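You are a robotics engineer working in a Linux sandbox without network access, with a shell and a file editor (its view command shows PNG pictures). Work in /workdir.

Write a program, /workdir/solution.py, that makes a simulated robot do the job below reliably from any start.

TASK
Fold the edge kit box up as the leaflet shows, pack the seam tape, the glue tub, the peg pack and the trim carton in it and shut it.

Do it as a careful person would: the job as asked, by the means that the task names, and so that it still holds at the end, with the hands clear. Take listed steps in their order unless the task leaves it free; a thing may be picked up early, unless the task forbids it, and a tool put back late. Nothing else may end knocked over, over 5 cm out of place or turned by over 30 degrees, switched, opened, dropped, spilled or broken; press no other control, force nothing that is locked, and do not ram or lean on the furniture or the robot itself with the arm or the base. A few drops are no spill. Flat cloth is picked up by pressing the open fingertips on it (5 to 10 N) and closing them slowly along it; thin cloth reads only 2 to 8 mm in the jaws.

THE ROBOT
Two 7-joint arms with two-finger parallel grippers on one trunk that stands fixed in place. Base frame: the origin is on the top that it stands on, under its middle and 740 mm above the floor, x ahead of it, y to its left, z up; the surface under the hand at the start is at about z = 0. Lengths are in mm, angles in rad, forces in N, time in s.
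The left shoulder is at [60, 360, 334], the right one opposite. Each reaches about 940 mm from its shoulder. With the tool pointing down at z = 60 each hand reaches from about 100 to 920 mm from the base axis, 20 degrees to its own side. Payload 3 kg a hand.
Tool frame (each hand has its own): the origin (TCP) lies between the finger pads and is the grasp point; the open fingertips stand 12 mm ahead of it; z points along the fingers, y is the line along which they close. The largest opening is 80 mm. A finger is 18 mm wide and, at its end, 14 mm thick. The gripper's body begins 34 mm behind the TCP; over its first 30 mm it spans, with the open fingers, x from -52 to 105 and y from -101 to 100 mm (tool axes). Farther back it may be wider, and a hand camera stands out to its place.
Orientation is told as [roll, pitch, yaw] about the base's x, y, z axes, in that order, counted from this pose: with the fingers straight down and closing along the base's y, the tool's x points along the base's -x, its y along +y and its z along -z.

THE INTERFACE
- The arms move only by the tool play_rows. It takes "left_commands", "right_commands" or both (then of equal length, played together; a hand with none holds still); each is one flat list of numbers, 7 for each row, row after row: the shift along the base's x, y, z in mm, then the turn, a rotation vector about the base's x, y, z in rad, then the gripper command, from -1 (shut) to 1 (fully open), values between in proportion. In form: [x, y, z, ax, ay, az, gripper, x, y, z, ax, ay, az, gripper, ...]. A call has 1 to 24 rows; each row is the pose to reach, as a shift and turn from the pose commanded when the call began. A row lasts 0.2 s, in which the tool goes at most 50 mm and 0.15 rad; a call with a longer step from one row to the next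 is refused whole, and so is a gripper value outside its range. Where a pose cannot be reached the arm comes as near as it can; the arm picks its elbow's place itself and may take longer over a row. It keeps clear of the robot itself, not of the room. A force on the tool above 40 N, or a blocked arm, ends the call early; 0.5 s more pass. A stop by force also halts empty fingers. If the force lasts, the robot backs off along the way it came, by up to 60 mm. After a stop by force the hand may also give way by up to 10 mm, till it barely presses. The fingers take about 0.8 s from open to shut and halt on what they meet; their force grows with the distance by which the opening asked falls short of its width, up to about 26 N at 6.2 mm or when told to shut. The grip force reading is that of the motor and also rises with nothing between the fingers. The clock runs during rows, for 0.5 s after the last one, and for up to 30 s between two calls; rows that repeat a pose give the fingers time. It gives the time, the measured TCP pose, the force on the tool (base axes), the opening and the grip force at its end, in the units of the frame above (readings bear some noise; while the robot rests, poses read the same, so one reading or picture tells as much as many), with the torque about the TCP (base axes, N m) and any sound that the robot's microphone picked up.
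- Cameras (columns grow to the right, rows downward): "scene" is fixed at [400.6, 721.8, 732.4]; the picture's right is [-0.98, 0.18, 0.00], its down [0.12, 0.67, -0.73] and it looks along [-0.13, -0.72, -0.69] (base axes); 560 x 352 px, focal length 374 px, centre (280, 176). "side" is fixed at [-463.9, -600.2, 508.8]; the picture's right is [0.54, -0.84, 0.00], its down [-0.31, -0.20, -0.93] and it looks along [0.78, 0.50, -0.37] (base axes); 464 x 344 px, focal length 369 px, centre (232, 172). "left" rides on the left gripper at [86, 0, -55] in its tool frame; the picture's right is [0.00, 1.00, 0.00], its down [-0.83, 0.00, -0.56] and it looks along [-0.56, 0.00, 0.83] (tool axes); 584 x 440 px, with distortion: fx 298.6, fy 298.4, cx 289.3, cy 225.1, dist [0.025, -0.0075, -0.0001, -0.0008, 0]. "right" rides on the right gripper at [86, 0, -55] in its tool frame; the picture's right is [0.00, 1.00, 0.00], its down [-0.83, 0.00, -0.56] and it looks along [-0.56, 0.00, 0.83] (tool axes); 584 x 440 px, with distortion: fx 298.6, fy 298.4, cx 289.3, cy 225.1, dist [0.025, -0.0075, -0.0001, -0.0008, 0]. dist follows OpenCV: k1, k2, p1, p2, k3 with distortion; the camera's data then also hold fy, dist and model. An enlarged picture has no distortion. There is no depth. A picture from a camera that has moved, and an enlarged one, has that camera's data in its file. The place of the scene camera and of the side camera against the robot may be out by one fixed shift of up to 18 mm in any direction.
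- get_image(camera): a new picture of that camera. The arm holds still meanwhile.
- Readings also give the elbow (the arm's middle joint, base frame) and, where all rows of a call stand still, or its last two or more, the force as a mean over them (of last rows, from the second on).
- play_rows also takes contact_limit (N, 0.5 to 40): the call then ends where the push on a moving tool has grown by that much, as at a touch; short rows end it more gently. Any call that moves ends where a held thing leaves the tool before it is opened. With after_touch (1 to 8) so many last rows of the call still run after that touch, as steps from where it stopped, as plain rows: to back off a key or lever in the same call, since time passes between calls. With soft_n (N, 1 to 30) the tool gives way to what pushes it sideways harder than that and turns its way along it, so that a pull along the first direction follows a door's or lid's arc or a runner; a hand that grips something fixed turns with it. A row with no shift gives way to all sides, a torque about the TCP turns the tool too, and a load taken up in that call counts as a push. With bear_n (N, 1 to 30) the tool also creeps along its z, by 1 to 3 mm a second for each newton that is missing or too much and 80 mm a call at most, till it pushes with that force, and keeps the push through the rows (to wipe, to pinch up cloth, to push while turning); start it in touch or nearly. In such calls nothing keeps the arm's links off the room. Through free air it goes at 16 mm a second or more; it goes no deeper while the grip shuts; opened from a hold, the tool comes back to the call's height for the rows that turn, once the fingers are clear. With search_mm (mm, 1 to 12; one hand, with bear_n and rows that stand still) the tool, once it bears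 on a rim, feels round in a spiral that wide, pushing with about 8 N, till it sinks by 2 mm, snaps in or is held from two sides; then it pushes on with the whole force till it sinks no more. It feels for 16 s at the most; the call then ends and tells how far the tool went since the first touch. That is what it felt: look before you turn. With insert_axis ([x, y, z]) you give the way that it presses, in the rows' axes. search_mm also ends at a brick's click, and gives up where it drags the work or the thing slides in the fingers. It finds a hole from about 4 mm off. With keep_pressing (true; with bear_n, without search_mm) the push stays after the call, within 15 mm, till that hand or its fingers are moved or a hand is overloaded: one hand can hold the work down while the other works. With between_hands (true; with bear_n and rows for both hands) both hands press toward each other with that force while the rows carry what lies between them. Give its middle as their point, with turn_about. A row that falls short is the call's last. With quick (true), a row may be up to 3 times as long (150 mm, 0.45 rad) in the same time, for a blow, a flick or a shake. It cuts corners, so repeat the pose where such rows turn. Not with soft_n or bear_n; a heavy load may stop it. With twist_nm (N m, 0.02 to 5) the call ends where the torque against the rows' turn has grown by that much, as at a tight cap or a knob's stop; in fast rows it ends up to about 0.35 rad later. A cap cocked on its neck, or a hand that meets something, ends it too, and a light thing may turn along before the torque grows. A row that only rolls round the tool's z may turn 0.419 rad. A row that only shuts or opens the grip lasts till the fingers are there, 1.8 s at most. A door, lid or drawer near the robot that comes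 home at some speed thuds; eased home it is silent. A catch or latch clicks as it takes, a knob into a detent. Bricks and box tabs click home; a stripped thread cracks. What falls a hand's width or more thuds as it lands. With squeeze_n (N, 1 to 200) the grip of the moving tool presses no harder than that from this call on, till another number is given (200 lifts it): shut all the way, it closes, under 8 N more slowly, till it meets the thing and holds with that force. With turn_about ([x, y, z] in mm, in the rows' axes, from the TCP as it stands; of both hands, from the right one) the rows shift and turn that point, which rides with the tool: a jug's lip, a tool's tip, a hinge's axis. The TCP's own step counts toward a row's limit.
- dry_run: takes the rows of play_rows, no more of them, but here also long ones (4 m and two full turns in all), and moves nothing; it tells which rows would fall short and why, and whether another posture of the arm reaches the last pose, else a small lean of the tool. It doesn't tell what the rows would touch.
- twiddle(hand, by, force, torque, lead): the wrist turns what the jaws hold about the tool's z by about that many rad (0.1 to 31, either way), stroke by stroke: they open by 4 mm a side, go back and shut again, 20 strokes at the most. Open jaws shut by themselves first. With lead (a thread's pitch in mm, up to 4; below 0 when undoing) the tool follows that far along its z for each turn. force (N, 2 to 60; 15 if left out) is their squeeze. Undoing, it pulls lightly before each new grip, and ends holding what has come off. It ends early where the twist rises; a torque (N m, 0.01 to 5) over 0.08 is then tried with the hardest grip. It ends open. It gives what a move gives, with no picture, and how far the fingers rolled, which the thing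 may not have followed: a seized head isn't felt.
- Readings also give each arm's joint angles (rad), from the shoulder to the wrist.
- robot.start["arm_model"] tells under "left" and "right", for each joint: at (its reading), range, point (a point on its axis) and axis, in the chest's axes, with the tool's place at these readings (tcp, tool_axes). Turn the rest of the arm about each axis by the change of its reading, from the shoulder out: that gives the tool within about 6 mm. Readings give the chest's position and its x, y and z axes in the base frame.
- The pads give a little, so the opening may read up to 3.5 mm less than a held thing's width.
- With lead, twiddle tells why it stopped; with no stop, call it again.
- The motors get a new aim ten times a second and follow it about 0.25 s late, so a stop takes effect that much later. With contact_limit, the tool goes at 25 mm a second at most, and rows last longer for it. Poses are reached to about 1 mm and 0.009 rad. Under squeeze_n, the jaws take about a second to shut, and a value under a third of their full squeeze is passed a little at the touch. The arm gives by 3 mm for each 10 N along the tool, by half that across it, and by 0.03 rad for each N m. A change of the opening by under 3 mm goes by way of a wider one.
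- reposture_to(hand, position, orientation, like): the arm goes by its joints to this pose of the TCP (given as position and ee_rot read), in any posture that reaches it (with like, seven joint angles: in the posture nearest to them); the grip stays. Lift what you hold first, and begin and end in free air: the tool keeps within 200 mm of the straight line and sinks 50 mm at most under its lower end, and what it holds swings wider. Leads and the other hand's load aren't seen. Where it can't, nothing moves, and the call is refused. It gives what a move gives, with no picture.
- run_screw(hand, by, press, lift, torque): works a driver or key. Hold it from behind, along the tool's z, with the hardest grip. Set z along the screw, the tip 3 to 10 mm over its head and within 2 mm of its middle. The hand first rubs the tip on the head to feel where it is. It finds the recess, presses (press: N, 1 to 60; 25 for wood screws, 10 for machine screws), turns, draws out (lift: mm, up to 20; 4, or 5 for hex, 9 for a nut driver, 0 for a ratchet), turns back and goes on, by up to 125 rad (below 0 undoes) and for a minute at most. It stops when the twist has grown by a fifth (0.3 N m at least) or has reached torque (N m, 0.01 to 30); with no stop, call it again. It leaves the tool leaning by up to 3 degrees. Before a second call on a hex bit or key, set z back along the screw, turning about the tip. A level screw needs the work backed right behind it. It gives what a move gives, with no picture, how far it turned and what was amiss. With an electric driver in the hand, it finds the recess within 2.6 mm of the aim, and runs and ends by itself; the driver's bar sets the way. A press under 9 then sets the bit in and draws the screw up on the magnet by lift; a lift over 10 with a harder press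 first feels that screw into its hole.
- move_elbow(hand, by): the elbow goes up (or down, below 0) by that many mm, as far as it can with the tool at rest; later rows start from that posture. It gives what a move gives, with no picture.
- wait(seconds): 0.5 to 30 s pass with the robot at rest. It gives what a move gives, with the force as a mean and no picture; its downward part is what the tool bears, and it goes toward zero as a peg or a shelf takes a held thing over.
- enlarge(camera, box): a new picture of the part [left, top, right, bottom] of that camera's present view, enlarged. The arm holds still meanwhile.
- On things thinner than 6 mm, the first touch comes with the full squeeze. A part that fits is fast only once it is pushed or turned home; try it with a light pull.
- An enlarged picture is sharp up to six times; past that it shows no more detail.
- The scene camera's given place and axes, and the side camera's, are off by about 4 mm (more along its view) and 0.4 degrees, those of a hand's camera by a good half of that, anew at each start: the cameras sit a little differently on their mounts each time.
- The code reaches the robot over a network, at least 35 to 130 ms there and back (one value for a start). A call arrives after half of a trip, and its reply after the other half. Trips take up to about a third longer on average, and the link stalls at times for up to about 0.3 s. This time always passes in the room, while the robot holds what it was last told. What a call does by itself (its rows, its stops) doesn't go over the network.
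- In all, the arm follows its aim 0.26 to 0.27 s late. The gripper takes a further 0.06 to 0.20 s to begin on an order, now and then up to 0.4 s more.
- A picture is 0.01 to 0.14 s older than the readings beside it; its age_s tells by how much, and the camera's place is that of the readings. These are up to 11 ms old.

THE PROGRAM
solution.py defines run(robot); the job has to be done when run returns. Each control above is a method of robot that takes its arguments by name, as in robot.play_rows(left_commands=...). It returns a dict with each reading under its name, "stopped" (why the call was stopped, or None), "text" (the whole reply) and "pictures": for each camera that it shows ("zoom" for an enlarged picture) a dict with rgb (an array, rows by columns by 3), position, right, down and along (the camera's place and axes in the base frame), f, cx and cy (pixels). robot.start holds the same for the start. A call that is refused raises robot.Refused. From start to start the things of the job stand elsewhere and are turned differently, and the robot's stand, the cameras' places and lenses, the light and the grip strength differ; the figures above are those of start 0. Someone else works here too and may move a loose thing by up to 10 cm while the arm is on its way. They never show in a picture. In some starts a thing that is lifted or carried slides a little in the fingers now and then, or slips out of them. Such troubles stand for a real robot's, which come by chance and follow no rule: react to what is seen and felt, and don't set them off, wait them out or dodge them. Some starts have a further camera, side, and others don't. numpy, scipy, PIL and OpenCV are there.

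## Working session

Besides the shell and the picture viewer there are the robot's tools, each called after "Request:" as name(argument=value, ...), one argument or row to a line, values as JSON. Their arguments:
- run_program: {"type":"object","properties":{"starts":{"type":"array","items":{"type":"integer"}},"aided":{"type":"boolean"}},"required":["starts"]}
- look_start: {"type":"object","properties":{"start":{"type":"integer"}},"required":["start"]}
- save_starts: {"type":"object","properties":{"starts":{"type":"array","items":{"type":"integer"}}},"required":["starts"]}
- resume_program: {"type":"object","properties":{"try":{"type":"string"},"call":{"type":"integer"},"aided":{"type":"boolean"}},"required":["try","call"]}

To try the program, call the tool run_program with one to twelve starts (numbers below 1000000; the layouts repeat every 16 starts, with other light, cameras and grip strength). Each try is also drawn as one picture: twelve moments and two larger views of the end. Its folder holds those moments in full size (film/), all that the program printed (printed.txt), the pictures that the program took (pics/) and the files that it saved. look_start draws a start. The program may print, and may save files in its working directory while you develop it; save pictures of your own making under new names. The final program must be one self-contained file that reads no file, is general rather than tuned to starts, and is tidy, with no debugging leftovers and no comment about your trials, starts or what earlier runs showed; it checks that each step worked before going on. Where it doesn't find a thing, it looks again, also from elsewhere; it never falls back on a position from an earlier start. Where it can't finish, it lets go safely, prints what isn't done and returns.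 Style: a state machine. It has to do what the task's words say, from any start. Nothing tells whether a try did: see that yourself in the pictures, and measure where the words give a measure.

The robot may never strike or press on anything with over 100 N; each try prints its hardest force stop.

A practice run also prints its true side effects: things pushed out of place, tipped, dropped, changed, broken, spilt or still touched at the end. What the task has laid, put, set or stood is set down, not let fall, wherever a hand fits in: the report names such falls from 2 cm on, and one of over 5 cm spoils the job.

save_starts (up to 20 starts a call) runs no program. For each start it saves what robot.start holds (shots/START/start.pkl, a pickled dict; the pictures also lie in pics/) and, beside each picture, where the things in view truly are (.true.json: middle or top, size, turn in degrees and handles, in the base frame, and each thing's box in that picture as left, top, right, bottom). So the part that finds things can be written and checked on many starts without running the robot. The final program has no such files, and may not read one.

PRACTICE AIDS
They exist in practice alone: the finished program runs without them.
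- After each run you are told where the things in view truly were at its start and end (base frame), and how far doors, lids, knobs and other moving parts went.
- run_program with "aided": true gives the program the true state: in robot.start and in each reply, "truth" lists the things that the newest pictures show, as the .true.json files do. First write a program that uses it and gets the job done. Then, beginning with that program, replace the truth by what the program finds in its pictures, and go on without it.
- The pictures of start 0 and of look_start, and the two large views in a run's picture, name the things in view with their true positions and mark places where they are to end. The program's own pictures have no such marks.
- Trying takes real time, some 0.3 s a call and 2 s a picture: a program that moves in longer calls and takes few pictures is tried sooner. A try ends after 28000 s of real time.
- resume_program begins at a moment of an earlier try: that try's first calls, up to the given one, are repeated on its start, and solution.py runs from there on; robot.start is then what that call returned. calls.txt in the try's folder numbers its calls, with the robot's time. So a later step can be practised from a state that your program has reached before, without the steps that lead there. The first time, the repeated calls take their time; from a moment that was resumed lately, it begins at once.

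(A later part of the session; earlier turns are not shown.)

```bash
cd /workdir && cat src/50_folding.py
```

```text
# ---------------------------------------------------------------- folding

# The places of the box at which both hands reach what a step needs.
SIDE_AT = {'left': Frame(292, -25, 3), 'right': Frame(264, -48, 0)}
HALFWAY_AT = Frame(278, -150, 12)
EAR_AT = Frame(267, -52, 12)
FRONT_AT = Frame(273, -18, 27)
BACK_AT = Frame(278, -195, -6)
WING_AT = Frame(325, -100, 33)
PACK_AT = Frame(316, -60, -10)

SPRING_BACK = 0.58   # a crease comes to rest at this share of the angle that it was held at
EAR_SPLAY = -16.0    # creasing a side wall leaves its ears at this angle
LID_PUSH = 3.5       # the packed box slides this far while its lid is pushed over
SLOTS = (0, -75.2, 0)

# The stages of rolling the front wall: its angle, that of the wall top, and the hand's yaw and lean.
ROLL = ((17, 20, 90, 4), (20, 27, 90, 16), (25, 35, 90, 16), (31, 45, 90, 16), (36, 54, 90, 16), (38, 62, 125, 10),
        (54, 70, 125, 8), (68, 72, 125, 4), (80, 68, 125, 0), (78, 70, 155, -8), (76, 72, 180, -18))

# The stages of closing it, with the hand astride: y and z of the inner pad's tip, the opening and the lean.
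PUSH_UPRIGHT = ((-58, 67, 80, 33), (-56, 68, 62, 36), (-55, 69, 50, 38), (-50, 71, 50, 38), (-45.3, 72.5, 50, 38))
PRESS_IN = ((-46, 64, 46, 31), (-47, 54, 41, 22), (-48, 45, 38, 10), (-50, 36, 35, 5), (-54, 24, 32, 0))


class Rake:
    """Two open fingers side by side that lift a flat panel by its edge and fold it.

    In its frame the hinge runs along y and x points to the panel's edge. Finger 1 leads, on the side `lead`.
    """

    def __init__(self, frame, length, opening, lead, yaw=180):
        self.frame, self.length, self.opening, self.lead = frame, length, opening, lead
        self.upright = turn_z(yaw) @ TOOL_DOWN
        self.half = opening / 2 + FINGER_THICK

    def corner(self, finger):
        return self.upright.T @ (-FINGER_HALF, finger * self.lead * self.half, -TIP)

    def pose(self, finger, p, yaw=0.0, roll=0.0, lean=0.0):
        R = turn_z(yaw * self.lead) @ turn((1, 0, 0), roll * self.lead) @ turn((0, 1, 0), lean) @ self.upright
        return self.frame.put(p, self.frame.Q @ R, self.opening, self.corner(finger))

    def where(self, finger, pose):
        return self.frame.local(pose.p + pose.R @ self.corner(finger))

    def against(self, angle, offset, most_lean):
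        """The pose that holds the panel at that angle; the hinge lies `offset` farther out than was seen."""
        lean = np.interp(angle, (60, 138), (0, most_lean))
        overlap = np.interp(angle, (45, 85), (5, 10))
        edge = self.length * heading(angle) + CARD / 2 * heading(angle - 90)
        x, z = edge - overlap * heading(max(angle, 90 + lean) if angle > 90 + lean else 90 - lean)
        return self.pose(0, (x + offset, 0, z + CARD / 2), lean=lean)


def slot_grip(box, height, opening=None):
    return box.put(np.add(SLOTS, (0, 0, height)), box.tool(90, 35, 90), opening, FAR_EDGE)


def astride_front(box, y, z, opening, lean=0.0):
    """The right hand astride the front wall, with the tip of its inner pad at that y and z."""
    return box.put((54.5, y, z), box.tool(180, lean, -85), opening, (0, -opening / 2, TIP))


def lid_point(wall, lid, along, flap=0.0, out=0.0):
    """y and z of a point on the outside of the lid, or of the flap if it lies `out` from the flap's hinge."""
    last = wall + lid + (flap if out else 0)
    return ((81.5, CARD / 2) + 49 * heading(wall) + along * heading(wall + lid) + out * heading(last)
            + CARD / 2 * heading(last - 90))


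def on_top(box, y, z):
    return box.put((-15, y, z), box.tool(-90, 28, 90), 40)


def from_behind(box, x, place, lean, opening):
    """The left hand behind the lid with its fingers side by side and their front edge at that y and z."""
    return box.put((x, *place), box.tool(-90, lean, 90), opening, FAR_EDGE)


class Folder:
    """The steps that fold and shut the box."""

    def __init__(self, arms, bench):
        self.arms, self.bench = arms, bench

    # -- holding and carrying

    def hold_down(self, hand, x, y, R):
        box = self.bench.box
        self.arms.move(hand, box.put((x, y, 30), R, 0), box.put((x, y, 15), R))
        if not self.arms.move(hand, box.put((x, y, -5), R), contact_limit=3, step=2):
            raise Trouble('the holding hand finds nothing to press on')
        self.arms.bear(hand, 25, 4, keep_pressing=True)

    def side_grip(self, box, hand, side, lean, height=24.0, opening=0.0):
        y = -45 if hand == 'right' else 25
        return box.put((86.5 * SIDE[side], y, height), box.tool(90 * SIDE[hand], lean, -90 * SIDE[hand]), opening)

    def check_pinch(self, hand, what):
        if not 0.8 < self.arms.width(hand) < 5:
            raise Trouble(f'the {what} is not between the fingers')

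    def hold_side(self, hand, side, lean):
        box, slant = self.bench.box, 25 * cos(self.bench.angle(side + ' side'))
        grip = self.side_grip(box, hand, side, lean)
        astride = moved(grip, box.Q[:, 0] * SIDE[side] * slant, 36)
        self.arms.travel(**{hand: raised(astride, 60)})
        self.arms.move(hand, astride, step=15)
        self.arms.move(hand, *[grip] * 5, squeeze_n=FULL_SQUEEZE)
        self.check_pinch(hand, side + ' side')

    def carry(self, hand, side, lean, goal):
        self.arms.move(hand, self.side_grip(goal, hand, side, lean, 24.5), step=11, spin=2.3, carrying=True)
        self.check_pinch(hand, side + ' side')
        self.bench.box = goal

    def let_go(self, hand):
        self.arms.stay(hand, 3, 32)

    def carry_blank(self, hand, goal):
        """Carry the flat blank with a fingertip's edge in each of its two slots."""
        arms, box = self.arms, self.bench.box
        arms.travel(**{hand: slot_grip(box, 110, 80), OTHER[hand]: ASIDE[OTHER[hand]]})
        self.bench.glance()
        box = self.bench.box
        arms.settle(hand, slot_grip(box, 8), step=25)
        arms.move(hand, slot_grip(box, -3), contact_limit=3, step=1)
        arms.bear(hand, 4, 3)
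        arms.stay(hand, 4, 0, squeeze_n=15)
        if not 52 < arms.width(hand) < 62:
            raise Trouble('the fingers missed the slots')
        slots = box.point(SLOTS) * (0, 2 / 3, 0) + goal.point(SLOTS) * (1, 1 / 3, 0)
        straightened = Frame(*slots[:2], goal.yaw).child(0, -SLOTS[1])
        arms.move(hand, slot_grip(box, 3), step=2)
        arms.move(hand, slot_grip(straightened, 3), slot_grip(goal, 3), step=10, spin=2.3, carrying=True)
        arms.move(hand, slot_grip(goal, 1), step=2)
        arms.stay(hand, 3, 80)
        self.bench.box = goal
        self.bench.look()

    def bring(self, goal):
        """See to it that the box stands at the goal."""
        def is_within(distance, angle):
            return np.linalg.norm(bench.box.o - goal.o) < distance and abs(bench.box.yaw - goal.yaw) < angle

        bench = self.bench
        if is_within(9, 2.5):
            return bench.box
        if bench.angle('left side') < 60:
            if shoulder_room('right', slot_grip(bench.box, 110)) < -15:
                self.carry_blank('left', HALFWAY_AT)
            self.carry_blank('right', goal)
        else:
            if bench.angle('back wall') < 10:
                hand, side, leans = 'left', 'left', (15, 15)
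                self.arms.travel(right=ASIDE['right'])
            elif bench.clearance(self.side_grip(bench.box, 'right', 'right', 18)) > 1:
                hand, side, leans = 'right', 'right', (18, 18)
            else:
                hand, side, leans = 'right', 'left', (20, 2)
            self.hold_side(hand, side, leans[0])
            self.carry(hand, side, leans[1], goal)
            self.let_go(hand)
            bench.look()
        if not is_within(15, 4):
            raise Trouble('the box did not come along')
        return bench.box

    # -- creasing a flat panel

    def lift_edge(self, hand, rake, lifts):
        """Bear against the panel's cut edge and take it up by friction, one finger after the other.

        `lifts` lists the angle, force and pace of each stage. Gives how much farther out the edge lay than was seen.
        """
        arms, out, length, y = self.arms, rake.frame.Q[:, 0], rake.length, rake.lead * rake.half
        rise = max(4.5, length / 14)
        yaw, roll = math.degrees(2.7 / rake.half), math.degrees(0.51 * rise / rake.half) - 0.5
        inward = (-out).tolist()
        arms.move(hand, rake.pose(1, (length + 6, y, 30), yaw), rake.pose(1, (length + 6, y, 7), yaw))
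        arms.settle(hand, rake.pose(1, (length + 4, y, 1), yaw, -0.5), step=1.5)
        if not arms.shift(hand, -11 * out, step=0.8, contact_limit=2.5):
            raise Trouble('the finger finds no edge')
        arms.stay(hand, 5, bear_n=8, insert_axis=inward)
        spot = rake.where(1, arms.pose(hand)) + (0, 0, rise)
        arms.move(hand, rake.pose(1, spot, yaw, roll), rake.pose(1, spot, 0, roll),
                  step=1, spin=48 / rake.half, bear_n=8, insert_axis=inward)
        spot = rake.where(-1, arms.pose(hand))
        arms.move(hand, rake.pose(-1, spot, -yaw, roll), step=1, spin=54 / rake.half, bear_n=8, insert_axis=inward)
        angle = math.degrees(rise / length)
        for goal, force, pace in lifts:
            arc = [length * (heading(a) - heading(angle)) for a in np.linspace(angle, goal, 5)[1:]]
            arms.move(hand, *[moved(arms.aim[hand], x * out - z * DOWN) for x, z in arc],
                      step=pace, bear_n=force, insert_axis=inward)
            angle = goal
            if force > 6.5 and arms.force(hand) @ out < 1.2:
                raise Trouble('the edge slipped off the finger')
        return rake.where(-1, arms.pose(hand))[0] - length * cos(angle - 2) - CARD / 2 * sin(angle)

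    def crease(self, name, hand, rake, holder, top, lean, lifts=((14, 13, 1.2), (35, 13, 1.8))):
        """Fold a panel over to the angle `top` and let it spring back, while the other hand holds the box down."""
        arms, bench = self.arms, self.bench
        x, y, R = holder
        arms.travel(**{OTHER[hand]: bench.box.put((x, y, 85), R, 0), hand: rake.pose(0, (rake.length + 10, 0, 70))})
        self.hold_down(OTHER[hand], x, y, R)
        bench.hoped[name] = SPRING_BACK * top
        if bench.angle(name) < 10:
            start, offset = 45, self.lift_edge(hand, rake, lifts)
        else:
            start, offset = bench.angle(name), 0.0
            arms.move(hand, rake.against(start, 12, lean), step=10)
        arms.move(hand, *[rake.against(a, offset, lean) for a in np.linspace(start, top, 20)], step=5)
        arms.wait(5.5)
        arms.move(hand, *[rake.against(a, offset, lean) for a in np.linspace(top, 0.44 * top, 6)], step=8)
        bench.look()

    def fold_side(self, side):
        box, s = self.bring(SIDE_AT[side]), SIDE[side]
        rake = Rake(box.child(86.5 * s, -12, 90 - 90 * s), 49, 54, -s, yaw=0)
        holder = (-50 * s, 35, box.tool(0, 11, 125) if s > 0 else box.tool(-158, 19, 52))
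        self.bench.hoped = {f'{side} {end} ear': EAR_SPLAY for end in ('front', 'back')}
        self.crease(side + ' side', 'right', rake, holder, 150, 22, ((14, 11, 1.3), (35, 12, 2)))
        self.bench.expect(side + ' side', 76, 100)

    def fold_flap(self):
        """Left well short of square, the flap will spring against the front wall and keep the lid down."""
        box = self.bring(BACK_AT)
        self.crease('flap', 'left', Rake(box.child(0, 283.4, 90), 40, 80, 1), (3, 165, box.tool(93, 14, -118)), 95, 20)
        self.bench.expect('flap', 40, 75)
        self.bench.settled.add('flap')

    def fold_wing(self, side):
        box, s = self.bring(BACK_AT if side == 'left' else WING_AT), SIDE[side]
        rake = Rake(box.child(81.5 * s, 220, 90 - 90 * s), 40, 44, s)
        holder = (-45 * s, 164, box.tool(45, 10, -125) if s > 0 else box.tool(160, 7, 180))
        self.crease(side + ' wing', 'left', rake, holder, 156, 20 if s > 0 else 14)
        self.bench.expect(side + ' wing', 82, 102)
        self.bench.settled.add(side + ' wing')

    # -- the ears

    def turn_ear(self, hand, side, top):
        """Sweep the ear at that hand's end of the side wall round to the angle `top` and let it spring back."""
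        arms, box, sx, sy = self.arms, self.bench.box, SIDE[side], -SIDE[hand]

        def pose(angle, gap=0.0):
            along, normal = np.array([-sx * sin(angle), sy * cos(angle)]), np.array([sx * cos(angle), sy * sin(angle)])
            radius = np.interp(angle, *((0, 60, 90), (40, 44, 48)) if angle <= 90 else ((90, 130), (35.7, 40)))
            x, y = (86.5 * sx, 78.5 * sy) + radius * along + (CARD / 2 + gap) * normal
            R = box.tool(-90 * sy, np.interp(angle, (0, 100), (0, 20)), 90 * sy)
            R = turn((0, 1, 0), np.interp(angle, (0, 70), (8, 0)) * (sx < 0)) @ R
            return box.put((x, y, 30), R, 45, (-FINGER_HALF, sx * sy * (22.5 + FINGER_THICK * (angle > 90)), TIP))

        arms.travel(**{hand: raised(pose(EAR_SPLAY, 12), 55)})
        arms.move(hand, pose(EAR_SPLAY, 12), step=20)
        self.bench.hoped[f'{side} {"back" if sy > 0 else "front"} ear'] = SPRING_BACK * top
        arms.move(hand, *[pose(a) for a in np.linspace(EAR_SPLAY, top, 33)], step=6)
        arms.wait(4)
        arms.move(hand, *[pose(a) for a in np.linspace(top, 0.44 * top, 8)], step=10)
        arms.rise(100, [hand])

    def fold_front_ear(self, side):
        self.hold_side('left', side, 15)
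        self.carry('left', side, 15, EAR_AT if side == 'right' else FRONT_AT)
        self.bench.glance()
        self.turn_ear('right', side, 140)
        self.let_go('left')
        self.bench.look()
        self.bench.expect(side + ' front ear', 60, 100)

    def fold_back_ears(self):
        self.hold_side('right', 'right', 15)
        self.carry('right', 'right', 15, BACK_AT)
        self.bench.glance()
        for side in HANDS:
            self.turn_ear('left', side, 156)
        self.let_go('right')
        self.bench.look()
        for side in HANDS:
            self.bench.expect(side + ' back ear', 60, 100)

    # -- the front wall

    def roll_front(self, box):
        """Raise the front wall over the ears with one finger and roll the inner wall over into the box.

        The wall top's crease is bent first, while the ears are not yet in its way. The finger drags the wall up
        by friction, which it loses when it twists, so the hand turns only before and after that.
        """
        def bending(wall, top, yaw, lean, gap=0.0):
            last = wall + top + 10
            y, z = ((-81.5 - gap, CARD / 2) + 49 * heading(180 - wall) + 6.9 * heading(180 - wall - top)
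                    + 49.8 * heading(180 - last) + CARD / 2 * heading(270 - last)
                    - np.interp(last, (45, 130), (4, 7)) * heading(180 - max(last, 90 + lean)))
            return box.put((46, y, z), box.tool(yaw, lean, 60 + yaw / 3), 80, (-FINGER_HALF, -40 - FINGER_THICK, TIP))

        arms, bench, holder = self.arms, self.bench, box.tool(-180, 15, 90)
        wall, top = bench.angle('front wall'), bench.angle('wall top') + bench.angle('inner wall') - 10
        rake = Rake(box.child(-6.3, -81.5, -90), 105.5, 80, -1)
        flat = 2 * wall + top < 20
        start = rake.pose(0, (113, 0, 70)) if flat else raised(bending(wall, top, 125, 8, 25), 20)
        arms.travel(left=box.put((-35, 52, 75), holder, 0), right=start)
        self.hold_down('left', -35, 52, holder)
        if flat:
            gap, stages = 2.5 + self.lift_edge('right', rake, ((8, 7, 1.5), (19, 6, 2.2), (30, 4.5, 2.5))), ROLL
        else:
            gap, stages = 0.0, [(wall, top, 125, 8), *(stage for stage in ROLL[5:] if stage[0] > min(wall, 67))]
            arms.move('right', bending(wall, top, 125, 8, 15), step=10)
        arms.move('right', *[bending(*stage, gap) for stage in stages], step=4.5, spin=5)
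        for stages in (PUSH_UPRIGHT, PRESS_IN):
            arms.move('right', *[astride_front(box, *stage) for stage in stages], step=2, spin=3)
        arms.sync('left')
        arms.move('left', *[moved(arms.aim['left'], box.Q @ by) for by in ((0, 3, 20), (-15, 40, 22))], step=15)
        arms.move('right', astride_front(box, -59, 22, 27), astride_front(box, -59, 9.5, 27), step=2.5)

    def lock_front(self, box):
        """Pinch the inner wall against the outer one and press its tabs home into the slots."""
        arms = self.arms
        arms.shut('right')
        for _ in range(10):
            if arms.width('right') > 9.8:
                arms.wait(1.5)
        if not 6 < arms.width('right') < 11:
            raise Trouble('the inner wall does not close up to the front wall')
        for squeeze in (12, 8, 6, 6, 6):
            arms.bear('right', 29, 12, squeeze_n=squeeze)
            if arms.tip('right')[2] < 7.2:
                break
        y = box.local(arms.tip('right'))[1] + 2
        arms.stay('right', 4, 28)
        arms.rise(80, ['right'])
        arms.shut('right')
        arms.move('right', *[box.put((30, y, z), box.tool(180)) for z in (68, 60)], step=10)
        arms.move('right', box.put((30, y, 45), box.tool(180)), contact_limit=3, step=2)
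        for force in (10, 20, 28):
            arms.bear('right', force, 6)
        if not 50 < arms.tip('right')[2] < 53:
            raise Trouble('the tabs are not in their slots')
        arms.move('right', *[box.put((30, y - back, z), box.tool(180)) for back, z in ((0, 65), (60, 85))], step=20)
        arms.home(['right'])

    def fold_front(self):
        box = self.bring(FRONT_AT)
        self.bench.hoped = dict(TRAY)
        if sum(map(self.bench.angle, ('front wall', 'wall top', 'inner wall'))) < 170:
            self.roll_front(box)
        else:
            self.arms.travel(left=ASIDE['left'], right=astride_front(box, -52, 75, 56))
            stages = ((-52, 44, 56), (-52, 36, 44), (-54, 24, 36), (-59, 22, 27), (-59, 9.5, 27))
            self.arms.move('right', *[astride_front(box, *stage) for stage in stages], step=2.5)
        self.lock_front(box)
        self.bench.folds.update(TRAY)
        self.bench.settled |= set(TRAY)
        self.bench.look()

    # -- the back wall and the lid

    def lift_lid(self):
        """Take the lid up off the table by its right wing, so that a finger gets behind it."""
        def grip(wall, lid, tilt, opening=0.0, off=0.0):
            y, z = lid_point(wall, lid, 120) + (33.5 + off) * heading(wall + lid + 90)
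            return box.put((81.5, y, z), box.tool(-90, tilt, -90), opening, (0, 0, 0))

        arms, box = self.arms, self.bring(WING_AT)
        self.hold_side('right', 'left', 23)
        arms.travel(left=grip(0, 0, 9, 32, 55))
        arms.move('left', grip(0, 0, 9, 32), step=20)
        arms.stay('left', 5, 0, squeeze_n=14)
        self.check_pinch('left', 'wing')
        self.bench.hoped = {'back wall': 23.0, 'lid': 0.0}
        arms.move('left', *[grip(*stage) for stage in ((1, 6, 11), (4, 14, 14), (14, 20, 19))], step=6)
        arms.move('left', *[grip(*stage) for stage in ((28, 20, 22), (42, 20, 26), (54, 20, 30))], step=8)
        arms.wait(3)
        arms.move('left', *[grip(*stage) for stage in ((44, 16, 25), (32, 12, 18), (24, 8, 14))], step=8)
        self.let_go('left')
        arms.move('left', grip(24, 8, 14, 32, 60), step=20)
        self.let_go('right')
        self.bench.look()
        self.bench.expect('back wall', 12, 60)

    def raise_lid(self):
        """Push the lid from behind till the back wall stands upright. Gives the way by which the left hand came."""
        def at_rim(wall, lid):
            return from_behind(box, np.interp(wall + lid, (30, 66), (-38, -10)),
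                               lid_point(wall, lid, 153) - 16 * heading(70), 20, 60)

        def on_back(wall, lid, along, lean):
            return from_behind(box, -10, lid_point(wall, lid, along), lean, 60)

        box, wall, lid = self.bench.box, self.bench.angle('back wall'), self.bench.angle('lid')
        self.hold_side('right', 'right', 27)
        way = [at_rim(*stage) for stage in ((wall, lid), (31, 7), (40, 15), (48, 18)) if wall + lid <= sum(stage) < 70]
        upright = ((60, 20, 136, 22), (70, 22, 128, 22), (85, 22, 115, 22), (90, 25, 105, 24))
        way += [on_back(*stage) for stage in upright if sum(stage[:2]) > min(110, wall + lid - 15)]
        way.insert(0, moved(way[0], 25 * box.Q[:, 1]))
        self.arms.travel(left=moved(way[0], box.Q @ (0, 10, 90)))
        self.arms.move('left', way[0], step=25)
        self.arms.move('left', *way[1:], step=11)
        return way

    def raise_back_wall(self):
        self.bring(PACK_AT)
        way = self.raise_lid()
        self.bench.hoped = {'back wall': 40.0, 'lid': 10.0}
        self.arms.wait(3)
        self.arms.move('left', *way[-2::-1], step=14)
        self.arms.rise(220, ['left'])
        self.let_go('right')
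        self.bench.look()
        self.bench.expect('back wall', 18, 95)

    def tuck_flap(self):
        """Swing the lid over and steer its flap in behind the front wall. Gives the place of the box.

        A lid that is creased already is too limp to raise the back wall; then the wall is pushed and the flap pulled.
        """
        def at_front(place):
            return box.put((35, *place), box.tool(90, 33, -68), 0, FAR_EDGE)

        def on_flap(lid, flap):
            return at_front(lid_point(90, lid, 153, flap, 24))

        def on_lid(lid):
            return from_behind(box, -15, lid_point(90, lid, 94), 24, 50)

        def at_back(*place):
            return from_behind(box, -10, place, 22, 40)

        arms, bench, box = self.arms, self.bench, self.bring(PACK_AT)
        lid, flap = bench.angle('lid'), bench.angle('flap') + 4
        limp = lid > 32
        if limp:
            self.hold_side('right', 'right', 27)
            arms.travel(left=at_back(160, 130))
            arms.move('left', at_back(145, 40), at_back(83.5, 40), step=8)
        else:
            self.raise_lid()
            arms.move('left', on_lid(37), step=8)
        self.let_go('right')
        arms.move('right', box.put((86.5, -70, 72), box.tool(90, 28, -90)), at_front((-125, 110)), step=20)
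        if limp:
            box = box.child(0, -LID_PUSH)
            arms.move('right', at_front((-115, 170)), raised(on_flap(lid - 6, flap), 10), step=20)
            arms.move('right', *[on_flap(angle, flap) for angle in np.linspace(lid - 6, 67, 5)], step=5)
        else:
            arms.move('left', on_lid(48), on_lid(58), on_lid(66), step=7)
            box = box.child(0, -LID_PUSH)
            arms.move('right', moved(on_flap(67, flap), box.Q @ (0, -8, 14)), step=20)
            arms.move('right', on_flap(67, flap), step=4)
            arms.move('left', moved(arms.aim['left'], box.Q @ (0, 10, 20)), at_back(95, 90), at_back(92, 36), step=20)
        arms.move('left', at_back(83.5, 36), step=4)
        bench.hoped = {'back wall': 88.0, 'lid': 92.0, 'flap': 87.0}
        stages = ((69, 68), (70, 80), (70, 92), (70, 105), (74, 104), (77, 101))
        arms.move('right', *[on_flap(*stage) for stage in stages], step=2.5)
        arms.bear('right', 10, 4, keep_pressing=True)
        arms.move('left', at_back(100, 36), at_back(100, 100), on_top(box, 18, 96), step=20)
        arms.move('left', on_top(box, 12, 72), on_top(box, 11, 66), step=3)
        arms.sync('right')
        arms.move('right', *[moved(arms.aim['right'], box.Q @ by) for by in ((0, -3, 6), (0, -50, 40))], step=6)
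        return box

    def shut_lid(self):
        """The flap has to spring against the front wall before the lid goes down, or it lands on what is packed."""
        arms, bench, box = self.arms, self.bench, self.bench.box
        if bench.angle('back wall') + bench.angle('lid') < 165:
            box = self.tuck_flap()
        else:
            arms.travel(left=on_top(box, 11, 100))
        arms.settle('left', on_top(box, 11, 66), step=10)
        arms.move('left', on_top(box, 9, 55), step=2)
        arms.wait(3)
        blocked = arms.force('left')[2] > 6
        arms.shift('left', -15 * DOWN, step=2)
        bench.look()
        if blocked or bench.angle('lid') < 80 or not bench.is_shut():
            raise Trouble('the lid does not stay shut')
```

```bash
cd /workdir; ls tmp | grep -i -E "leaf" ; ls pics | head; ls runs | tail -8
```

```text
leaf.png
080_start1009
080_start1010
080_start1011
081_start1011
082_start1011
083_start1011
084_start1011
085_start1011
```

```bash
cd /workdir && cat src/40_bench.py && cat dev.py
```

```text
# ---------------------------------------------------------------- what the cameras have shown

TRAY = {name: 90.0 for name in ('left side', 'right side', 'left front ear', 'right front ear',
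                                'front wall', 'wall top', 'inner wall')}

# The robot's mast and the feet of its arms, as upright cylinders: x, y, radius and height.
MAST = [(0, 0, 55, 80), (30, 0, 42, 122), (-75, 0, 42, 122), (-15, 0, 30, 200), (-45, 0, 32, 300), (-70, 0, 32, 400)]
ARM_FEET = [(x, y, *size) for y in (-360, 360) for x, *size in ((60, 84, 100), (60, 70, 400), (-15, 96, 100))]


def camera_over(x, y, z):
    """The pose in which the hand's camera looks straight down from that place."""
    return BASE.put((x, y, z), BASE.tool(0, CAMERA_TILT, 0), 80, CAMERA)


class Bench:
    """Looks at the table and keeps what is known of the box, the items and their surroundings."""

    def __init__(self, arms):
        self.arms = arms
        self.seats = {hand: np.zeros(6) for hand in HANDS}
        self.casts = {hand: [] for hand in HANDS}
        self.box, self.folds = None, {}
        self.hoped = {}         # the fold angles that the present step should leave
        self.settled = set()    # the folds that are done and no longer measured
        self.places, self.bare, self.leaflet, self.wall = {}, None, None, None
        self.tours = 0

    def view(self, hand):
        picture = self.arms.call('get_image', camera=hand)['pictures'][hand]
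        if self.arms.width(hand) > 78 and len(self.casts[hand]) < 4:
            self.casts[hand].append(colour_cast(picture))
        return View(picture, self.seats[hand], np.median(self.casts[hand], 0))

    def views(self):
        return [self.view(hand) for hand in HANDS]

    def tour(self):
        """Pictures of the whole table, taken from other places each time."""
        dx, dy = ((0, 0), (30, -110), (-20, -50))[self.tours % 3]
        self.tours += 1
        self.arms.rise(320)
        stations = ((BASE.put((400, 150 + dy, 318), TOOL_DOWN, 80), BASE.put((400, -280 + dy, 318), TOOL_DOWN, 80)),
                    (camera_over(260 + dx, 20 + dy, 450), camera_over(260 + dx, -330 + 2 * dy, 450)),
                    (camera_over(260 + dx, 310, 420), camera_over(260 + dx, -30, 420)))
        views = []
        for left, right in stations:
            self.arms.travel(left=left, right=right)
            views += self.views()
        self.arms.home()
        return views + self.views()

    def survey(self):
        """Find the flat blank, by which the cameras are set right, and all that stands round it."""
        views = self.tour()
        fit = fit_box(views, *align_box(views, search_box(views, {}), {})[1:], seats=list(self.seats.values()))
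        if fit.matched < 500 or fit.share < 0.8:
            raise Trouble('the flat box is not found')
        self.box, self.bare = fit.box, bare_table(views, fit.box, {})
        self.leaflet = search_leaflet(self.bare)
        self.wall = TABLE.places()[self.bare.sum(1) > 40, 0, 0].max()
        self.find_items(views, ITEMS)
        spots = TABLE.draw(*(footprint(item, place) for item, place in self.places.items()))
        self.bare |= TABLE.grow(spots, 25)

    def find_items(self, views, items):
        for item in items:
            score, place = search_item(views, item, TABLE.draw(*plates(self.box, self.folds)))
            if score > 0.85:
                self.places[item] = place
            elif not self.is_boxed(item):
                raise Trouble(f'the {item.name} is not found')

    def is_boxed(self, item):
        return self.angle('front wall') > 80 and np.abs(self.box.local(self.places[item].o)).max() < 80

    def find_box(self, views):
        """Find the box again, with its folds as they were or as the last step should have left them."""
        before = {**dict.fromkeys(self.hoped, 0.0), **self.folds}
        guesses = [{**before, **self.hoped}] + [before] * bool(self.hoped)
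        free = [name for name in before if name not in self.settled and not name.endswith('ear')]
        for start in (lambda folds: self.box, lambda folds: search_box(views, folds)):
            _, box, folds = max((align_box(views, start(folds), folds, free) for folds in guesses), key=lambda a: a[0])
            fit = fit_box(views, box, folds, free)
            if fit.matched > 40 and fit.share > 0.58:
                self.box, self.folds, self.hoped = fit.box, fit.folds, {}
                return True
        return False

    def look(self):
        """Take the hands out of the way and see where and how the box stands."""
        self.arms.home()
        if not (self.find_box(self.views()) or self.find_box(self.tour())):
            raise Trouble('the box is not found')

    def glance(self):
        """See where the box stands without moving the hands."""
        if not self.find_box(self.views()):
            raise Trouble('the box is not where it was')

    def is_shut(self):
        """Whether the left camera, from behind the box, sees the table where a lid that is ajar would stand."""
        view, over_the_wall = self.view('left'), self.box.point([[(x, -76, 61) for x in range(-60, 61, 5)]])
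        return np.mean(sample(view.tint, view.project(over_the_wall)) < 0) > 0.7

    def angle(self, name):
        return self.folds.get(name, 0.0)

    def expect(self, name, low, high):
        if not low <= self.angle(name) <= high:
            raise Trouble(f'the {name} stands at {self.angle(name):.0f} degrees')

    def clearance(self, pose):
        """How far a hand in that pose keeps off the leaflet, the wall behind the table and the robot's feet."""
        points = pose.p + HAND_POINTS @ pose.R.T
        x, y, z = self.leaflet.local(points).T
        gaps = [np.maximum(np.abs(y) - 210, np.abs(x) - 96 * (1 - z / 265)) - 2, self.wall - points[:, 0] - 5]
        gaps += [np.maximum(np.linalg.norm(points[:, :2] - centre, axis=1) - radius, points[:, 2] - height)
                 for *centre, radius, height in MAST + ARM_FEET]
        return np.min(gaps)




# ================================================================ development logging (not part of the final program)
import pickle, time, sys, base64, zlib, traceback
np.set_printoptions(precision=1, suppress=True, linewidth=220)
D_ = dict(n=0, t=0.0, known={}, things={}, t0=time.time(), box=None, job=None, pics=[], cpu=0.0, tilt=0, notes=[])
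LOG_ = open('log.txt', 'w')
QLOG_ = open('joints.txt', 'w')
RENAME_ = {'lid flap': 'flap', 'left lid wing': 'left wing', 'right lid wing': 'right wing'}
RESUME_ = None
STOP_AT_ = None
PATCH_ = lambda job: None


def log(*a):
    print(*a, file=LOG_, flush=True)


def ab_(n):
    return 'LID' if n == 'lid' else 'FL' if n == 'flap' else ''.join(w[0] for w in n.split()).upper()


def v_(v, d=1):
    return '(' + ','.join(f'{x:.{d}f}' for x in v) + ')'


def fr_(f):
    return f'({f.o[0]:.1f},{f.o[1]:.1f},{f.yaw:.1f})'


def remember_(reply):
    truth = reply.get('truth') or []
    changed = {}
    for x in truth:
        if 'now' in x:
            n = RENAME_.get(x['name'][13:], x['name'][13:])
            if abs(D_['known'].get(n, 0) - x['now']) >= 1:
                changed[n] = x['now']
            D_['known'][n] = x['now']
        elif 'centre' in x:
            D_['things'][x['name']] = x
    b = [x for x in truth if x['name'] == 'edge kit box']
    if b:
        box = Frame(*b[0]['centre'][:2], b[0]['yaw'])
        D_['tilt'] = b[0]['tilt']
        C = {'right side': (111, 0), 'left side': (-111, 0), 'front wall': (0, -106), 'back wall': (0, 106), 'lid': (0, 207),
             'wall top': (0, -134), 'flap': (0, 303.4)}
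        T = panel_frames(D_['known'])
        a, w = [(0, 0)], [b[0]['centre'][:2]]
        for x in truth:
            n = RENAME_.get(x['name'][13:], x['name'][13:])
            if n in C and (n not in ('lid', 'flap') or any(y['name'].endswith('back wall') for y in truth)):
                a.append((T[n][0] @ [*C[n], 1.5] + T[n][1])[:2]); w.append(x['centre'][:2])
        if len(a) > 3:
            a, w = np.array(a, float), np.array(w, float)
            a0, w0 = a - a.mean(0), w - w.mean(0)
            yaw = math.degrees(math.atan2((a0[:, 0] * w0[:, 1] - a0[:, 1] * w0[:, 0]).sum(), (a0 * w0).sum()))
            box = Frame(*(w.mean(0) - turn_z(yaw)[:2, :2] @ a.mean(0)), yaw)
        D_['box'] = box
    return changed


HB_ = {'body': ((0, 0, -67), (20, 102, 33)), 'mid': ((0, 0, -72), (31, 55, 28)), 'small': ((-40, 0, -61), (12, 18, 19)),
       'cam': ((90, 0, -62), (15, 18, 18)), 'brk': ((50, 0, -76), (30, 8, 12))}


def hand_sdf_(P, pose):
    L = (P - pose.p) @ pose.R
    o = {}
    for n, (c, h) in HB_.items():
        q = np.abs(L - c) - h
        o[n] = (np.linalg.norm(np.maximum(q, 0), axis=1) + np.minimum(q.max(1), 0)).min()
    o['wrist'] = (np.linalg.norm(L - np.c_[np.zeros((len(L), 2)), np.clip(L[:, 2], -225, -135)], axis=1) - 46).min()
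    n = min(o, key=o.get)
    return o[n], n


def hp_():
    o = []
    for c, h in HB_.values():
        G = np.array(np.meshgrid(*[np.linspace(-v, v, max(2, int(v / 6) + 1)) for v in h])).reshape(3, -1).T
        o.append(G[(np.abs(np.abs(G) - h) < 1e-6).sum(1) >= 2] + c)
    o.append([(46 * math.cos(a), 46 * math.sin(a), z) for a in np.arange(0, 6.28, 0.4) for z in range(-260, -100, 25)])
    return np.vstack(o)


HP_ = hp_()


def where_():
    f, names = sys._getframe(2), []
    while f:
        c = f.f_code
        s = f.f_locals.get('self')
        if isinstance(s, (Folder, Packer, Bench, Job)) and c.co_name not in ('run',) and not c.co_name.endswith('_'):
            names.append(f'{c.co_name}:{f.f_lineno - c.co_firstlineno}')
        f = f.f_back
    return '<'.join(names[:2])


plain_call_ = Arms.call


def call_(self, control, **arguments):
    at = where_()
    try:
        reply = plain_call_(self, control, **arguments)
    except Trouble as e:
        log(D_['n'], at, 'REFUSED', str(e)[:300])
        raise
    D_['n'] += 1
    D_['t'] = reply.get('clock', D_['t'])
    changed = remember_(reply)
    angles = ' '.join(f'{ab_(k)}={v:.0f}' for k, v in changed.items())
    if control == 'dry_run':
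        log(D_['n'], at, 'dry', [(k, str(v)[:160]) for k, v in reply.items() if 'short' in k])
    elif control == 'get_image':
        D_['pics'].append((D_['n'], arguments['camera']))
        if angles:
            log(D_['n'], at, 'img |', angles)
    else:
        X = D_['box'] or (D_['job'].bench.box if D_['job'] else None) or BASE
        in_base = 'lower' in at and 'pack' not in at or any(w in at for w in ('take', 'park', 'fetch', 'tour', 'set_down', 'withdraw', 'draw_out'))
        F = BASE if in_base else X
        s, poses = '', {}
        for h in HANDS:
            R = Rotation.from_euler('xyz', reply[h + '_ee_rot']).as_matrix() @ TOOL_DOWN
            poses[h] = Pose(np.array(reply[h + '_position'], float), R)
            force = np.array(reply.get(h + '_mean force', reply[h + '_force']), float)
            if h + '_commands' in arguments or arguments.get('hand') == h or np.linalg.norm(force) > 1.8:
                s += f' {h[0].upper()}{v_(F.local(poses[h].p + 12 * R[:, 2]))}'
                s += f' F{v_(force @ F.Q)}' if np.linalg.norm(force) > 1.0 else ''
                s += f' w{reply[h + "_grip_width"]:.1f}'
        for h, o in (HANDS, HANDS[::-1]):
            d, n = hand_sdf_(HP_ @ poses[o].R.T + poses[o].p, poses[h])
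            if d < 10:
                s += f' !{h}.{n}-hand {d:.0f}'
        text, stop = reply['text'], reply['stopped']
        print(D_['n'], at or '-', *reply['left_joint angles'], *reply['right_joint angles'], file=QLOG_, flush=True)
        for h in HANDS:
            q = np.array(reply[h + '_joint angles'])
            lo, hi = np.array(self.robot.start['arm_model'][h]['range']).T if 'arm_model' in self.robot.start else (-9, 9)
            if (np.minimum(q - lo, hi - q) < 0.03).any() or 'out of reach' in text:
                s += f' q{h[0]}' + v_(q, 2)
        notes = [m for m in re.findall(r'heard: [^\n]*|row \d+: the [^\n]{0,80}|leant on[^\n]{0,60}', text)]
        if stop:
            notes.append('touch' if 'as much as was asked' in stop else 'STOP ' + stop[:150])
        b = D_['box']
        log(D_['n'], f't{D_["t"]:.0f}', at, control if control != 'play_rows' else '', s, '|', angles,
            (fr_(b) + (f' tilt{D_["tilt"]}' if D_['tilt'] else '')) if b and not in_base else '', *notes)
    return reply


Arms.call = call_
plain_find_ = Bench.find_box
plain_fit_ = fit_box


def fit_box(*a, **k):
    D_['fit'] = plain_fit_(*a, **k)
    return D_['fit']


def compare_(bench, tag):
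    T, f = D_['box'], D_['fit']
    s = f'  FIT {tag} {fr_(f.box)} n{f.matched} {f.share:.2f}'
    if T:
        s += f' err{v_([*T.local(f.box.o)[:2], f.box.yaw - T.yaw])}'
    s += ' ' + ' '.join(f'{ab_(k)}={v:.0f}/{D_["known"].get(k, 0):.0f}' for k, v in f.folds.items() if k not in bench.settled)
    log(s)


def find_box_(self, views):
    before = dict(box=(*self.box.o[:2], self.box.yaw), folds=dict(self.folds), hoped=dict(self.hoped), locked=set(self.settled),
                  seats={h: s.copy() for h, s in self.seats.items()}, pics=D_['pics'][-len(views):], known=dict(D_['known']),
                  true=D_['box'] and (*D_['box'].o[:2], D_['box'].yaw), at=where_())
    t = time.process_time()
    ok = plain_find_(self, views)
    compare_(self, f'{"ok" if ok else "FAILED"} {time.process_time() - t:.1f}s')
    D_.setdefault('looks', []).append(before)
    pickle.dump(D_['looks'], open('looks.pkl', 'wb'))
    return ok


Bench.find_box = find_box_
plain_fit_item_ = fit_item


def fit_item(view, item, near, foot=0.0, **k):
    score, place = plain_fit_item_(view, item, near, foot, **k)
    x = D_['things'].get(item.name)
    s = f'  SPOT {item.name} {score:.2f} {fr_(place)} moved{v_((place.o - near.o)[:2])}'
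    if x:
        s += f' err{v_(place.o[:2] - x["centre"][:2])} {0 if item.round else wrap(place.yaw - x["yaw"], 0, 180):.0f} z{x["foot_top_z"]} tilt{x["tilt"]}'
    if foot:
        s += f' inbox{v_(D_["job"].bench.box.local(place.o)[:2])}'
    log(s, 'pic', D_['pics'][-1:])
    return score, place


plain_offset_ = held_offset


def held_offset(view, item, place, foot):
    o, x = plain_offset_(view, item, place, foot), D_['things'].get(item.name)
    log(f'  HELD {item.name} {o}', x and f'true {place.local(x["centre"])[0]:.1f} z{x["foot_top_z"]} tilt{x["tilt"]}', 'pic', D_['pics'][-1:])
    return o


def snapshot_(job):
    b, p = job.bench, job.packer
    fr = lambda f: f and (*map(float, f.o[:2]), float(f.yaw))
    return dict(n=D_['n'], t=D_['t'], state=job.state, box=fr(b.box), folds={k: float(v) for k, v in b.folds.items()},
                hoped={k: float(v) for k, v in b.hoped.items()},
                locked=sorted(b.settled), places={i.name: fr(f) for i, f in b.places.items()},
                bare=None if b.bare is None else np.packbits(b.bare).tobytes(), leaflet=fr(b.leaflet),
                wall=b.wall and float(b.wall), seats={h: s.tolist() for h, s in b.seats.items()},
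                packed=[i.name for i in p.packed], casts={h: np.array(c).tolist() for h, c in b.casts.items()}, known=dict(D_['known']), tours=b.tours)


def restore_(job, s):
    b, p, I = job.bench, job.packer, {i.name: i for i in ITEMS}
    job.state, b.box, b.folds, b.hoped, b.settled = s['state'], Frame(*s['box']), s['folds'], s['hoped'], set(s['locked'])
    b.places = {I[n]: Frame(*f) for n, f in s['places'].items()}
    b.bare = np.unpackbits(np.frombuffer(s['bare'], np.uint8))[:TABLE.shape[0] * TABLE.shape[1]].reshape(TABLE.shape).copy()
    b.leaflet, b.wall, b.tours = Frame(*s['leaflet']), s['wall'], s['tours']
    b.seats = {h: np.array(v) for h, v in s['seats'].items()}
    p.packed = {I[n] for n in s["packed"]}
    b.casts = s.get('casts', b.casts)
    D_['known'].update(s['known'])
    D_['n'] += s['n']
    PATCH_(job)


class Quit_(Exception):
    pass


def run(robot):
    if RESUME_:
        robot.start = {**robot.start, **robot.wait(seconds=0.5)}
        D_['n'] += 1
    job = D_['job'] = Job(robot)
    remember_(robot.start)
    if RESUME_:
        restore_(job, pickle.loads(zlib.decompress(base64.b64decode(RESUME_))))
    snaps = []

    def wrapped(name, state):
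        def step_():
            if name == STOP_AT_:
                raise Quit_
            snaps.append(snapshot_(job))
            pickle.dump(snaps, open('snaps.pkl', 'wb'))
            log(f'=== {name} | call {D_["n"]} t{D_["t"]:.0f} real {time.time() - D_["t0"]:.0f}')
            try:
                state()
            except Trouble as e:
                log(f'*** TROUBLE in {name}: {e}')
                raise
            if name == 'find everything':
                compare_(job.bench, 'survey')
                log('  leaflet', fr_(job.bench.leaflet), 'wall', job.bench.wall, *[f'{i.name}{fr_(f)}' for i, f in job.bench.places.items()])
        return step_

    job.states = {name: wrapped(name, state) for name, state in job.states.items()}
    plain_recover = job.recover

    def recover_():
        try:
            plain_recover()
        except Trouble as e:
            log(f'*** TROUBLE in recovery: {e}')
            raise

    job.recover = recover_
    try:
        job.run()
    except Quit_:
        pass
    except Exception:
        log('*** CRASH', traceback.format_exc())
        print(traceback.format_exc()[-600:])
    log(f'=== END state={job.state} call {D_["n"]} t{D_["t"]:.0f} real {time.time() - D_["t0"]:.0f}')
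```

View /workdir/tmp/leaf.png

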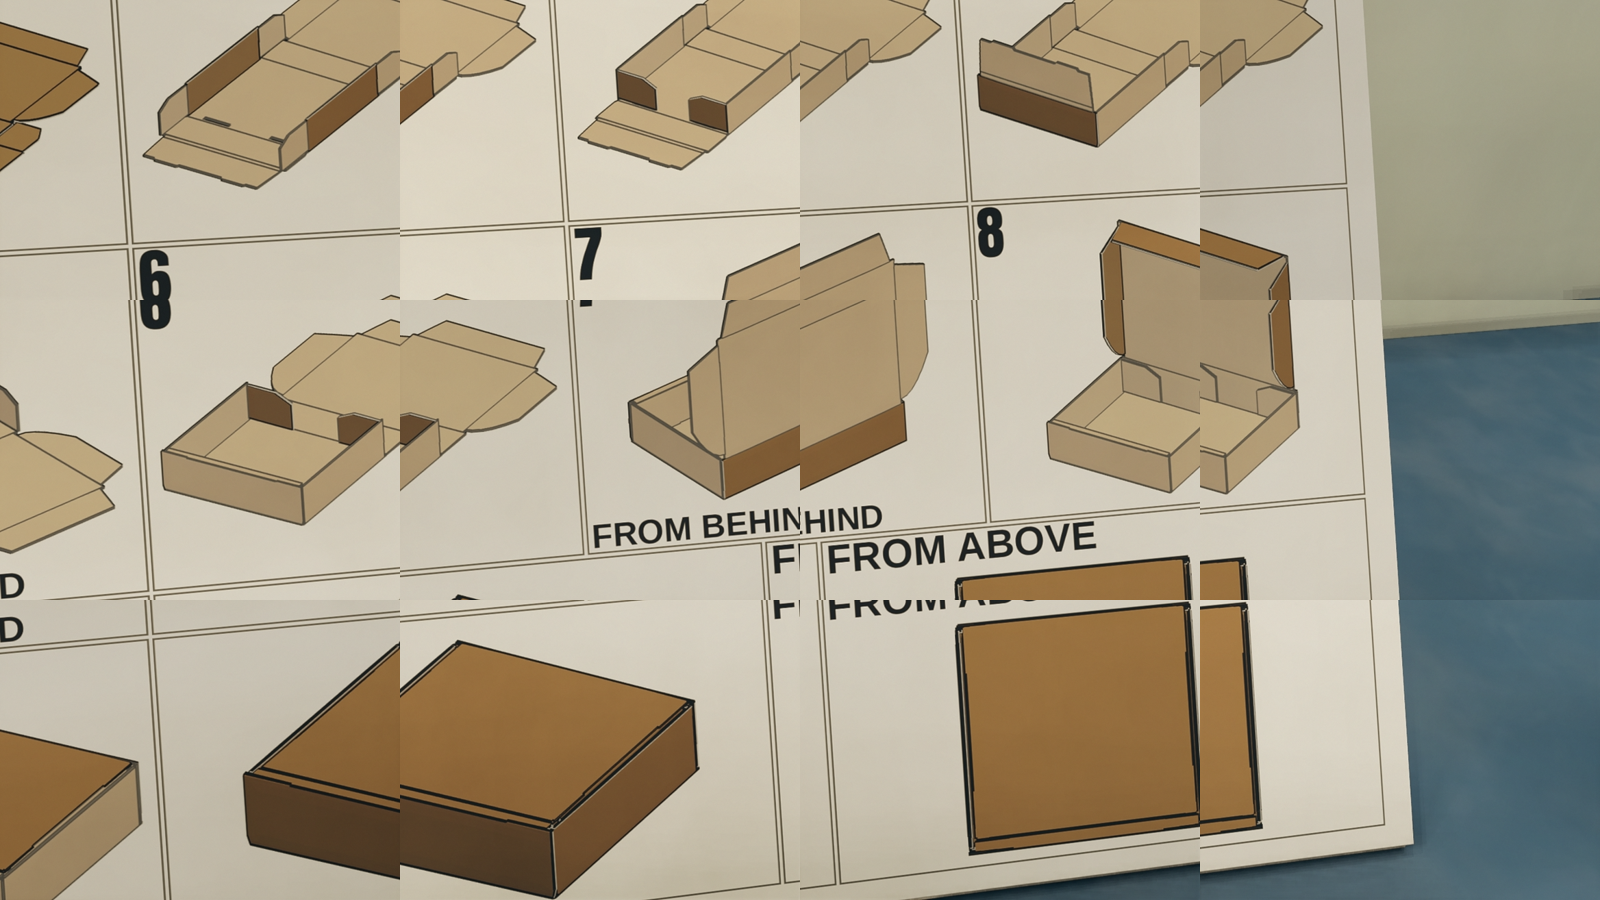

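```bash
cd /workdir && ls runs/*/snaps.pkl | tail -30 | tr '\n' ' '; echo; cat S.sh G.sh V.sh; cat tmp/o1.py; sed -n 1,135p src/10_geometry.py
```

```text
runs/075_start218/snaps.pkl runs/075_start219/snaps.pkl runs/075_start220/snaps.pkl runs/075_start223/snaps.pkl runs/076_start214/snaps.pkl runs/077_start214/snaps.pkl runs/078_start208/snaps.pkl runs/078_start209/snaps.pkl runs/078_start210/snaps.pkl runs/078_start211/snaps.pkl runs/078_start212/snaps.pkl runs/078_start214/snaps.pkl runs/078_start215/snaps.pkl runs/078_start216/snaps.pkl runs/078_start218/snaps.pkl runs/078_start220/snaps.pkl runs/078_start222/snaps.pkl runs/078_start223/snaps.pkl runs/079_start208/snaps.pkl runs/079_start209/snaps.pkl runs/079_start210/snaps.pkl runs/079_start211/snaps.pkl runs/079_start212/snaps.pkl runs/079_start214/snaps.pkl runs/079_start215/snaps.pkl runs/079_start216/snaps.pkl runs/079_start218/snaps.pkl runs/079_start220/snaps.pkl runs/079_start222/snaps.pkl runs/079_start223/snaps.pkl 
#!/bin/bash
# ./S.sh RUN : one line per start, and the troubles
for d in $(ls -d runs/$1_start* | sort -V); do echo "## ${d#runs/} $(tail -1 $d/log.txt | cut -c5-90)"; grep '^\*\*\*\|REFUSED' $d/log.txt | sed -e 's/\*\*\* TROUBLE in/  */' -e 's/(the readings are.*//' -e 's/; the commanded.*//' | cut -c1-${W:-170}; done
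#!/bin/bash
# ./G.sh run start [before] [after] [which] : context around troubles
grep -n -m ${5:-9} -B${3:-8} -A${4:-1} '^\*\*\*\|REFUSED' runs/$1_start$2/log.txt | sed -e 's/^[0-9]*[-:]//' -e 's/ F([-0-1]\{1,2\}\.[0-9],[-0-1]\{1,2\}\.[0-9],[-0-1]\{1,2\}\.[0-9])//g' | cut -c1-${W:-250}
#!/bin/bash
# ./V.sh RUN START 'from' 'to' : compact log
sed -n "/$3/,/${4:-=== END}/p" runs/$1_start$2/log.txt | grep -v "look:2\|hold_down:2\|lift_edge:\(8\|9\|12\|14\|17\)<\|dry \[\]" | sed -e 's/ F([-0-1]\{1,2\}\.[0-9],[-0-1]\{1,2\}\.[0-9],[-0-1]\{1,2\}\.[0-9])//g' -e 's/<[a-z_]*:[0-9]*//' -e 's/ t[0-9]* / /' -e 's/\.[0-9]\([,)]\)/\1/g' -e 's/ pic .*//' -e 's/ [LR]BE=90\/[0-9]*//g' | cut -c1-${W:-170}
TRIES = 4
"""Fold the edge kit box, pack four things in it and shut it.

Lengths are in mm and angles in degrees. The box frame has its origin on the table under the middle of the
box's floor, with y toward the lid and z up.
"""
import math
import re
from collections import namedtuple
from contextlib import suppress
from functools import partial
from itertools import product

import cv2
import numpy as np
from scipy.spatial.transform import Rotation


class Trouble(Exception):
    """A step did not work."""


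class OutOfReach(Trouble):
    """An arm did not get to a pose."""


# ---------------------------------------------------------------- geometry

HANDS = ('left', 'right')
SIDE = {'left': -1, 'right': 1}
OTHER = {'left': 'right', 'right': 'left'}
TOOL_DOWN = np.diag([-1.0, 1.0, -1.0])
DOWN = np.array([0.0, 0.0, -1.0])
TIP = 12.0            # the fingertips stand this far ahead of the TCP
FINGER_HALF = 8.5     # half the width of a fingertip
FINGER_THICK = 12.3
KNUCKLE = 26.0        # how thick a finger is at its root
FAR_EDGE = (-FINGER_HALF, 0.0, TIP)   # the fingertips' edge that faces away from the camera
CAMERA = np.array([86.0, 0.0, -55.0])
CAMERA_TILT = 34.0
HAND_POINTS = np.array([(x, y, z) for x in (-20, 20) for y in range(-102, 103, 34) for z in (-34, -100)]
                       + [(x, y, z) for x in (-31, 31) for y in (-55, 0, 55) for z in (-44, -100)]
                       + [(x, y, z) for x in (-52, 75, 105) for y in (-18, 18) for z in (-43, -80)]
                       + [(x, y, z) for x in (-38, 38) for y in (-38, 38) for z in (-120, -170, -220)], float)
HAND_BALLS = np.array([(0, y, -67, 34) for y in range(-72, 73, 24)] + [(x, 0, -62, 22) for x in (-32, 55, 86)]
                      + [(0, 0, z, 46) for z in range(-215, -120, 30)] + [(0, y, -8, 18) for y in (-45, 0, 45)], float)

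Pose = namedtuple('Pose', 'p R opening', defaults=[None])


def cos(angle):
    return math.cos(math.radians(angle))


def sin(angle):
    return math.sin(math.radians(angle))


def heading(angle):
    return np.array([cos(angle), sin(angle)])


def wrap(angle, middle=0.0, period=360.0):
    return (angle - middle + period / 2) % period - period / 2 + middle


def turn(axis, angle):
    return cv2.Rodrigues(np.asarray(axis, float) * math.radians(angle))[0]


def turn_z(angle):
    return turn((0, 0, 1), angle)


def rotvec(R):
    return Rotation.from_matrix(R).as_rotvec()


def yaw_of(R):
    return math.degrees(math.atan2(-R[1, 0], -R[0, 0]))


def moved(pose, shift, opening=None):
    return Pose(pose.p + shift, pose.R, pose.opening if opening is None else opening)


def raised(pose, height, opening=None):
    return moved(pose, -height * DOWN, opening)


def backed_off(pose, distance):
    return moved(pose, -distance * pose.R[:, 2])


class Frame:
    """A place and a heading on the table."""

    def __init__(self, x=0.0, y=0.0, yaw=0.0):
        self.o, self.yaw, self.Q = np.array([x, y, 0.0]), yaw, turn_z(yaw)

    def point(self, p):
        return np.asarray(p, float) @ self.Q.T + self.o

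    def local(self, p):
        return (np.asarray(p, float) - self.o) @ self.Q

    def child(self, x, y, yaw=0.0):
        return Frame(*self.point((x, y, 0))[:2], self.yaw + yaw)

    def tool(self, yaw, lean=0.0, toward=0.0):
        """Fingers down, turned by yaw, with the wrist leaning toward the given heading."""
        return self.Q @ turn((-sin(toward), cos(toward), 0), lean) @ turn_z(yaw) @ TOOL_DOWN

    def put(self, p, R, opening=None, at=(0.0, 0.0, TIP)):
        """The pose that brings the tool's point `at` to p."""
        return Pose(self.point(p) - R @ np.asarray(at, float), R, opening)


BASE = Frame()


def rectangle(x0, x1, y0, y1):
    return [(x0, y0), (x1, y0), (x1, y1), (x0, y1)]


def circle(radius):
    return [radius * heading(angle) for angle in range(0, 360, 10)]


def box_panels():
    """name: (parent, a point of the hinge, the outward direction, the outline in the flat blank)"""
    wing = [(81.5, 136.5), (96, 142.5), (107, 153.5), (116.5, 169), (122.9, 183), (122.9, 260.5), (81.5, 277)]
    inner_wall = [(-81, -184.3), (81, -184.3), (83.7, -137.4), (-83.7, -137.4)]
    panels = {
        'floor': (None, None, None, rectangle(-86.5, 86.5, -81.5, 81.5)),
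        'front wall': ('floor', (0, -81.5), (0, -1), rectangle(-86.5, 86.5, -130.5, -81.5)),
```

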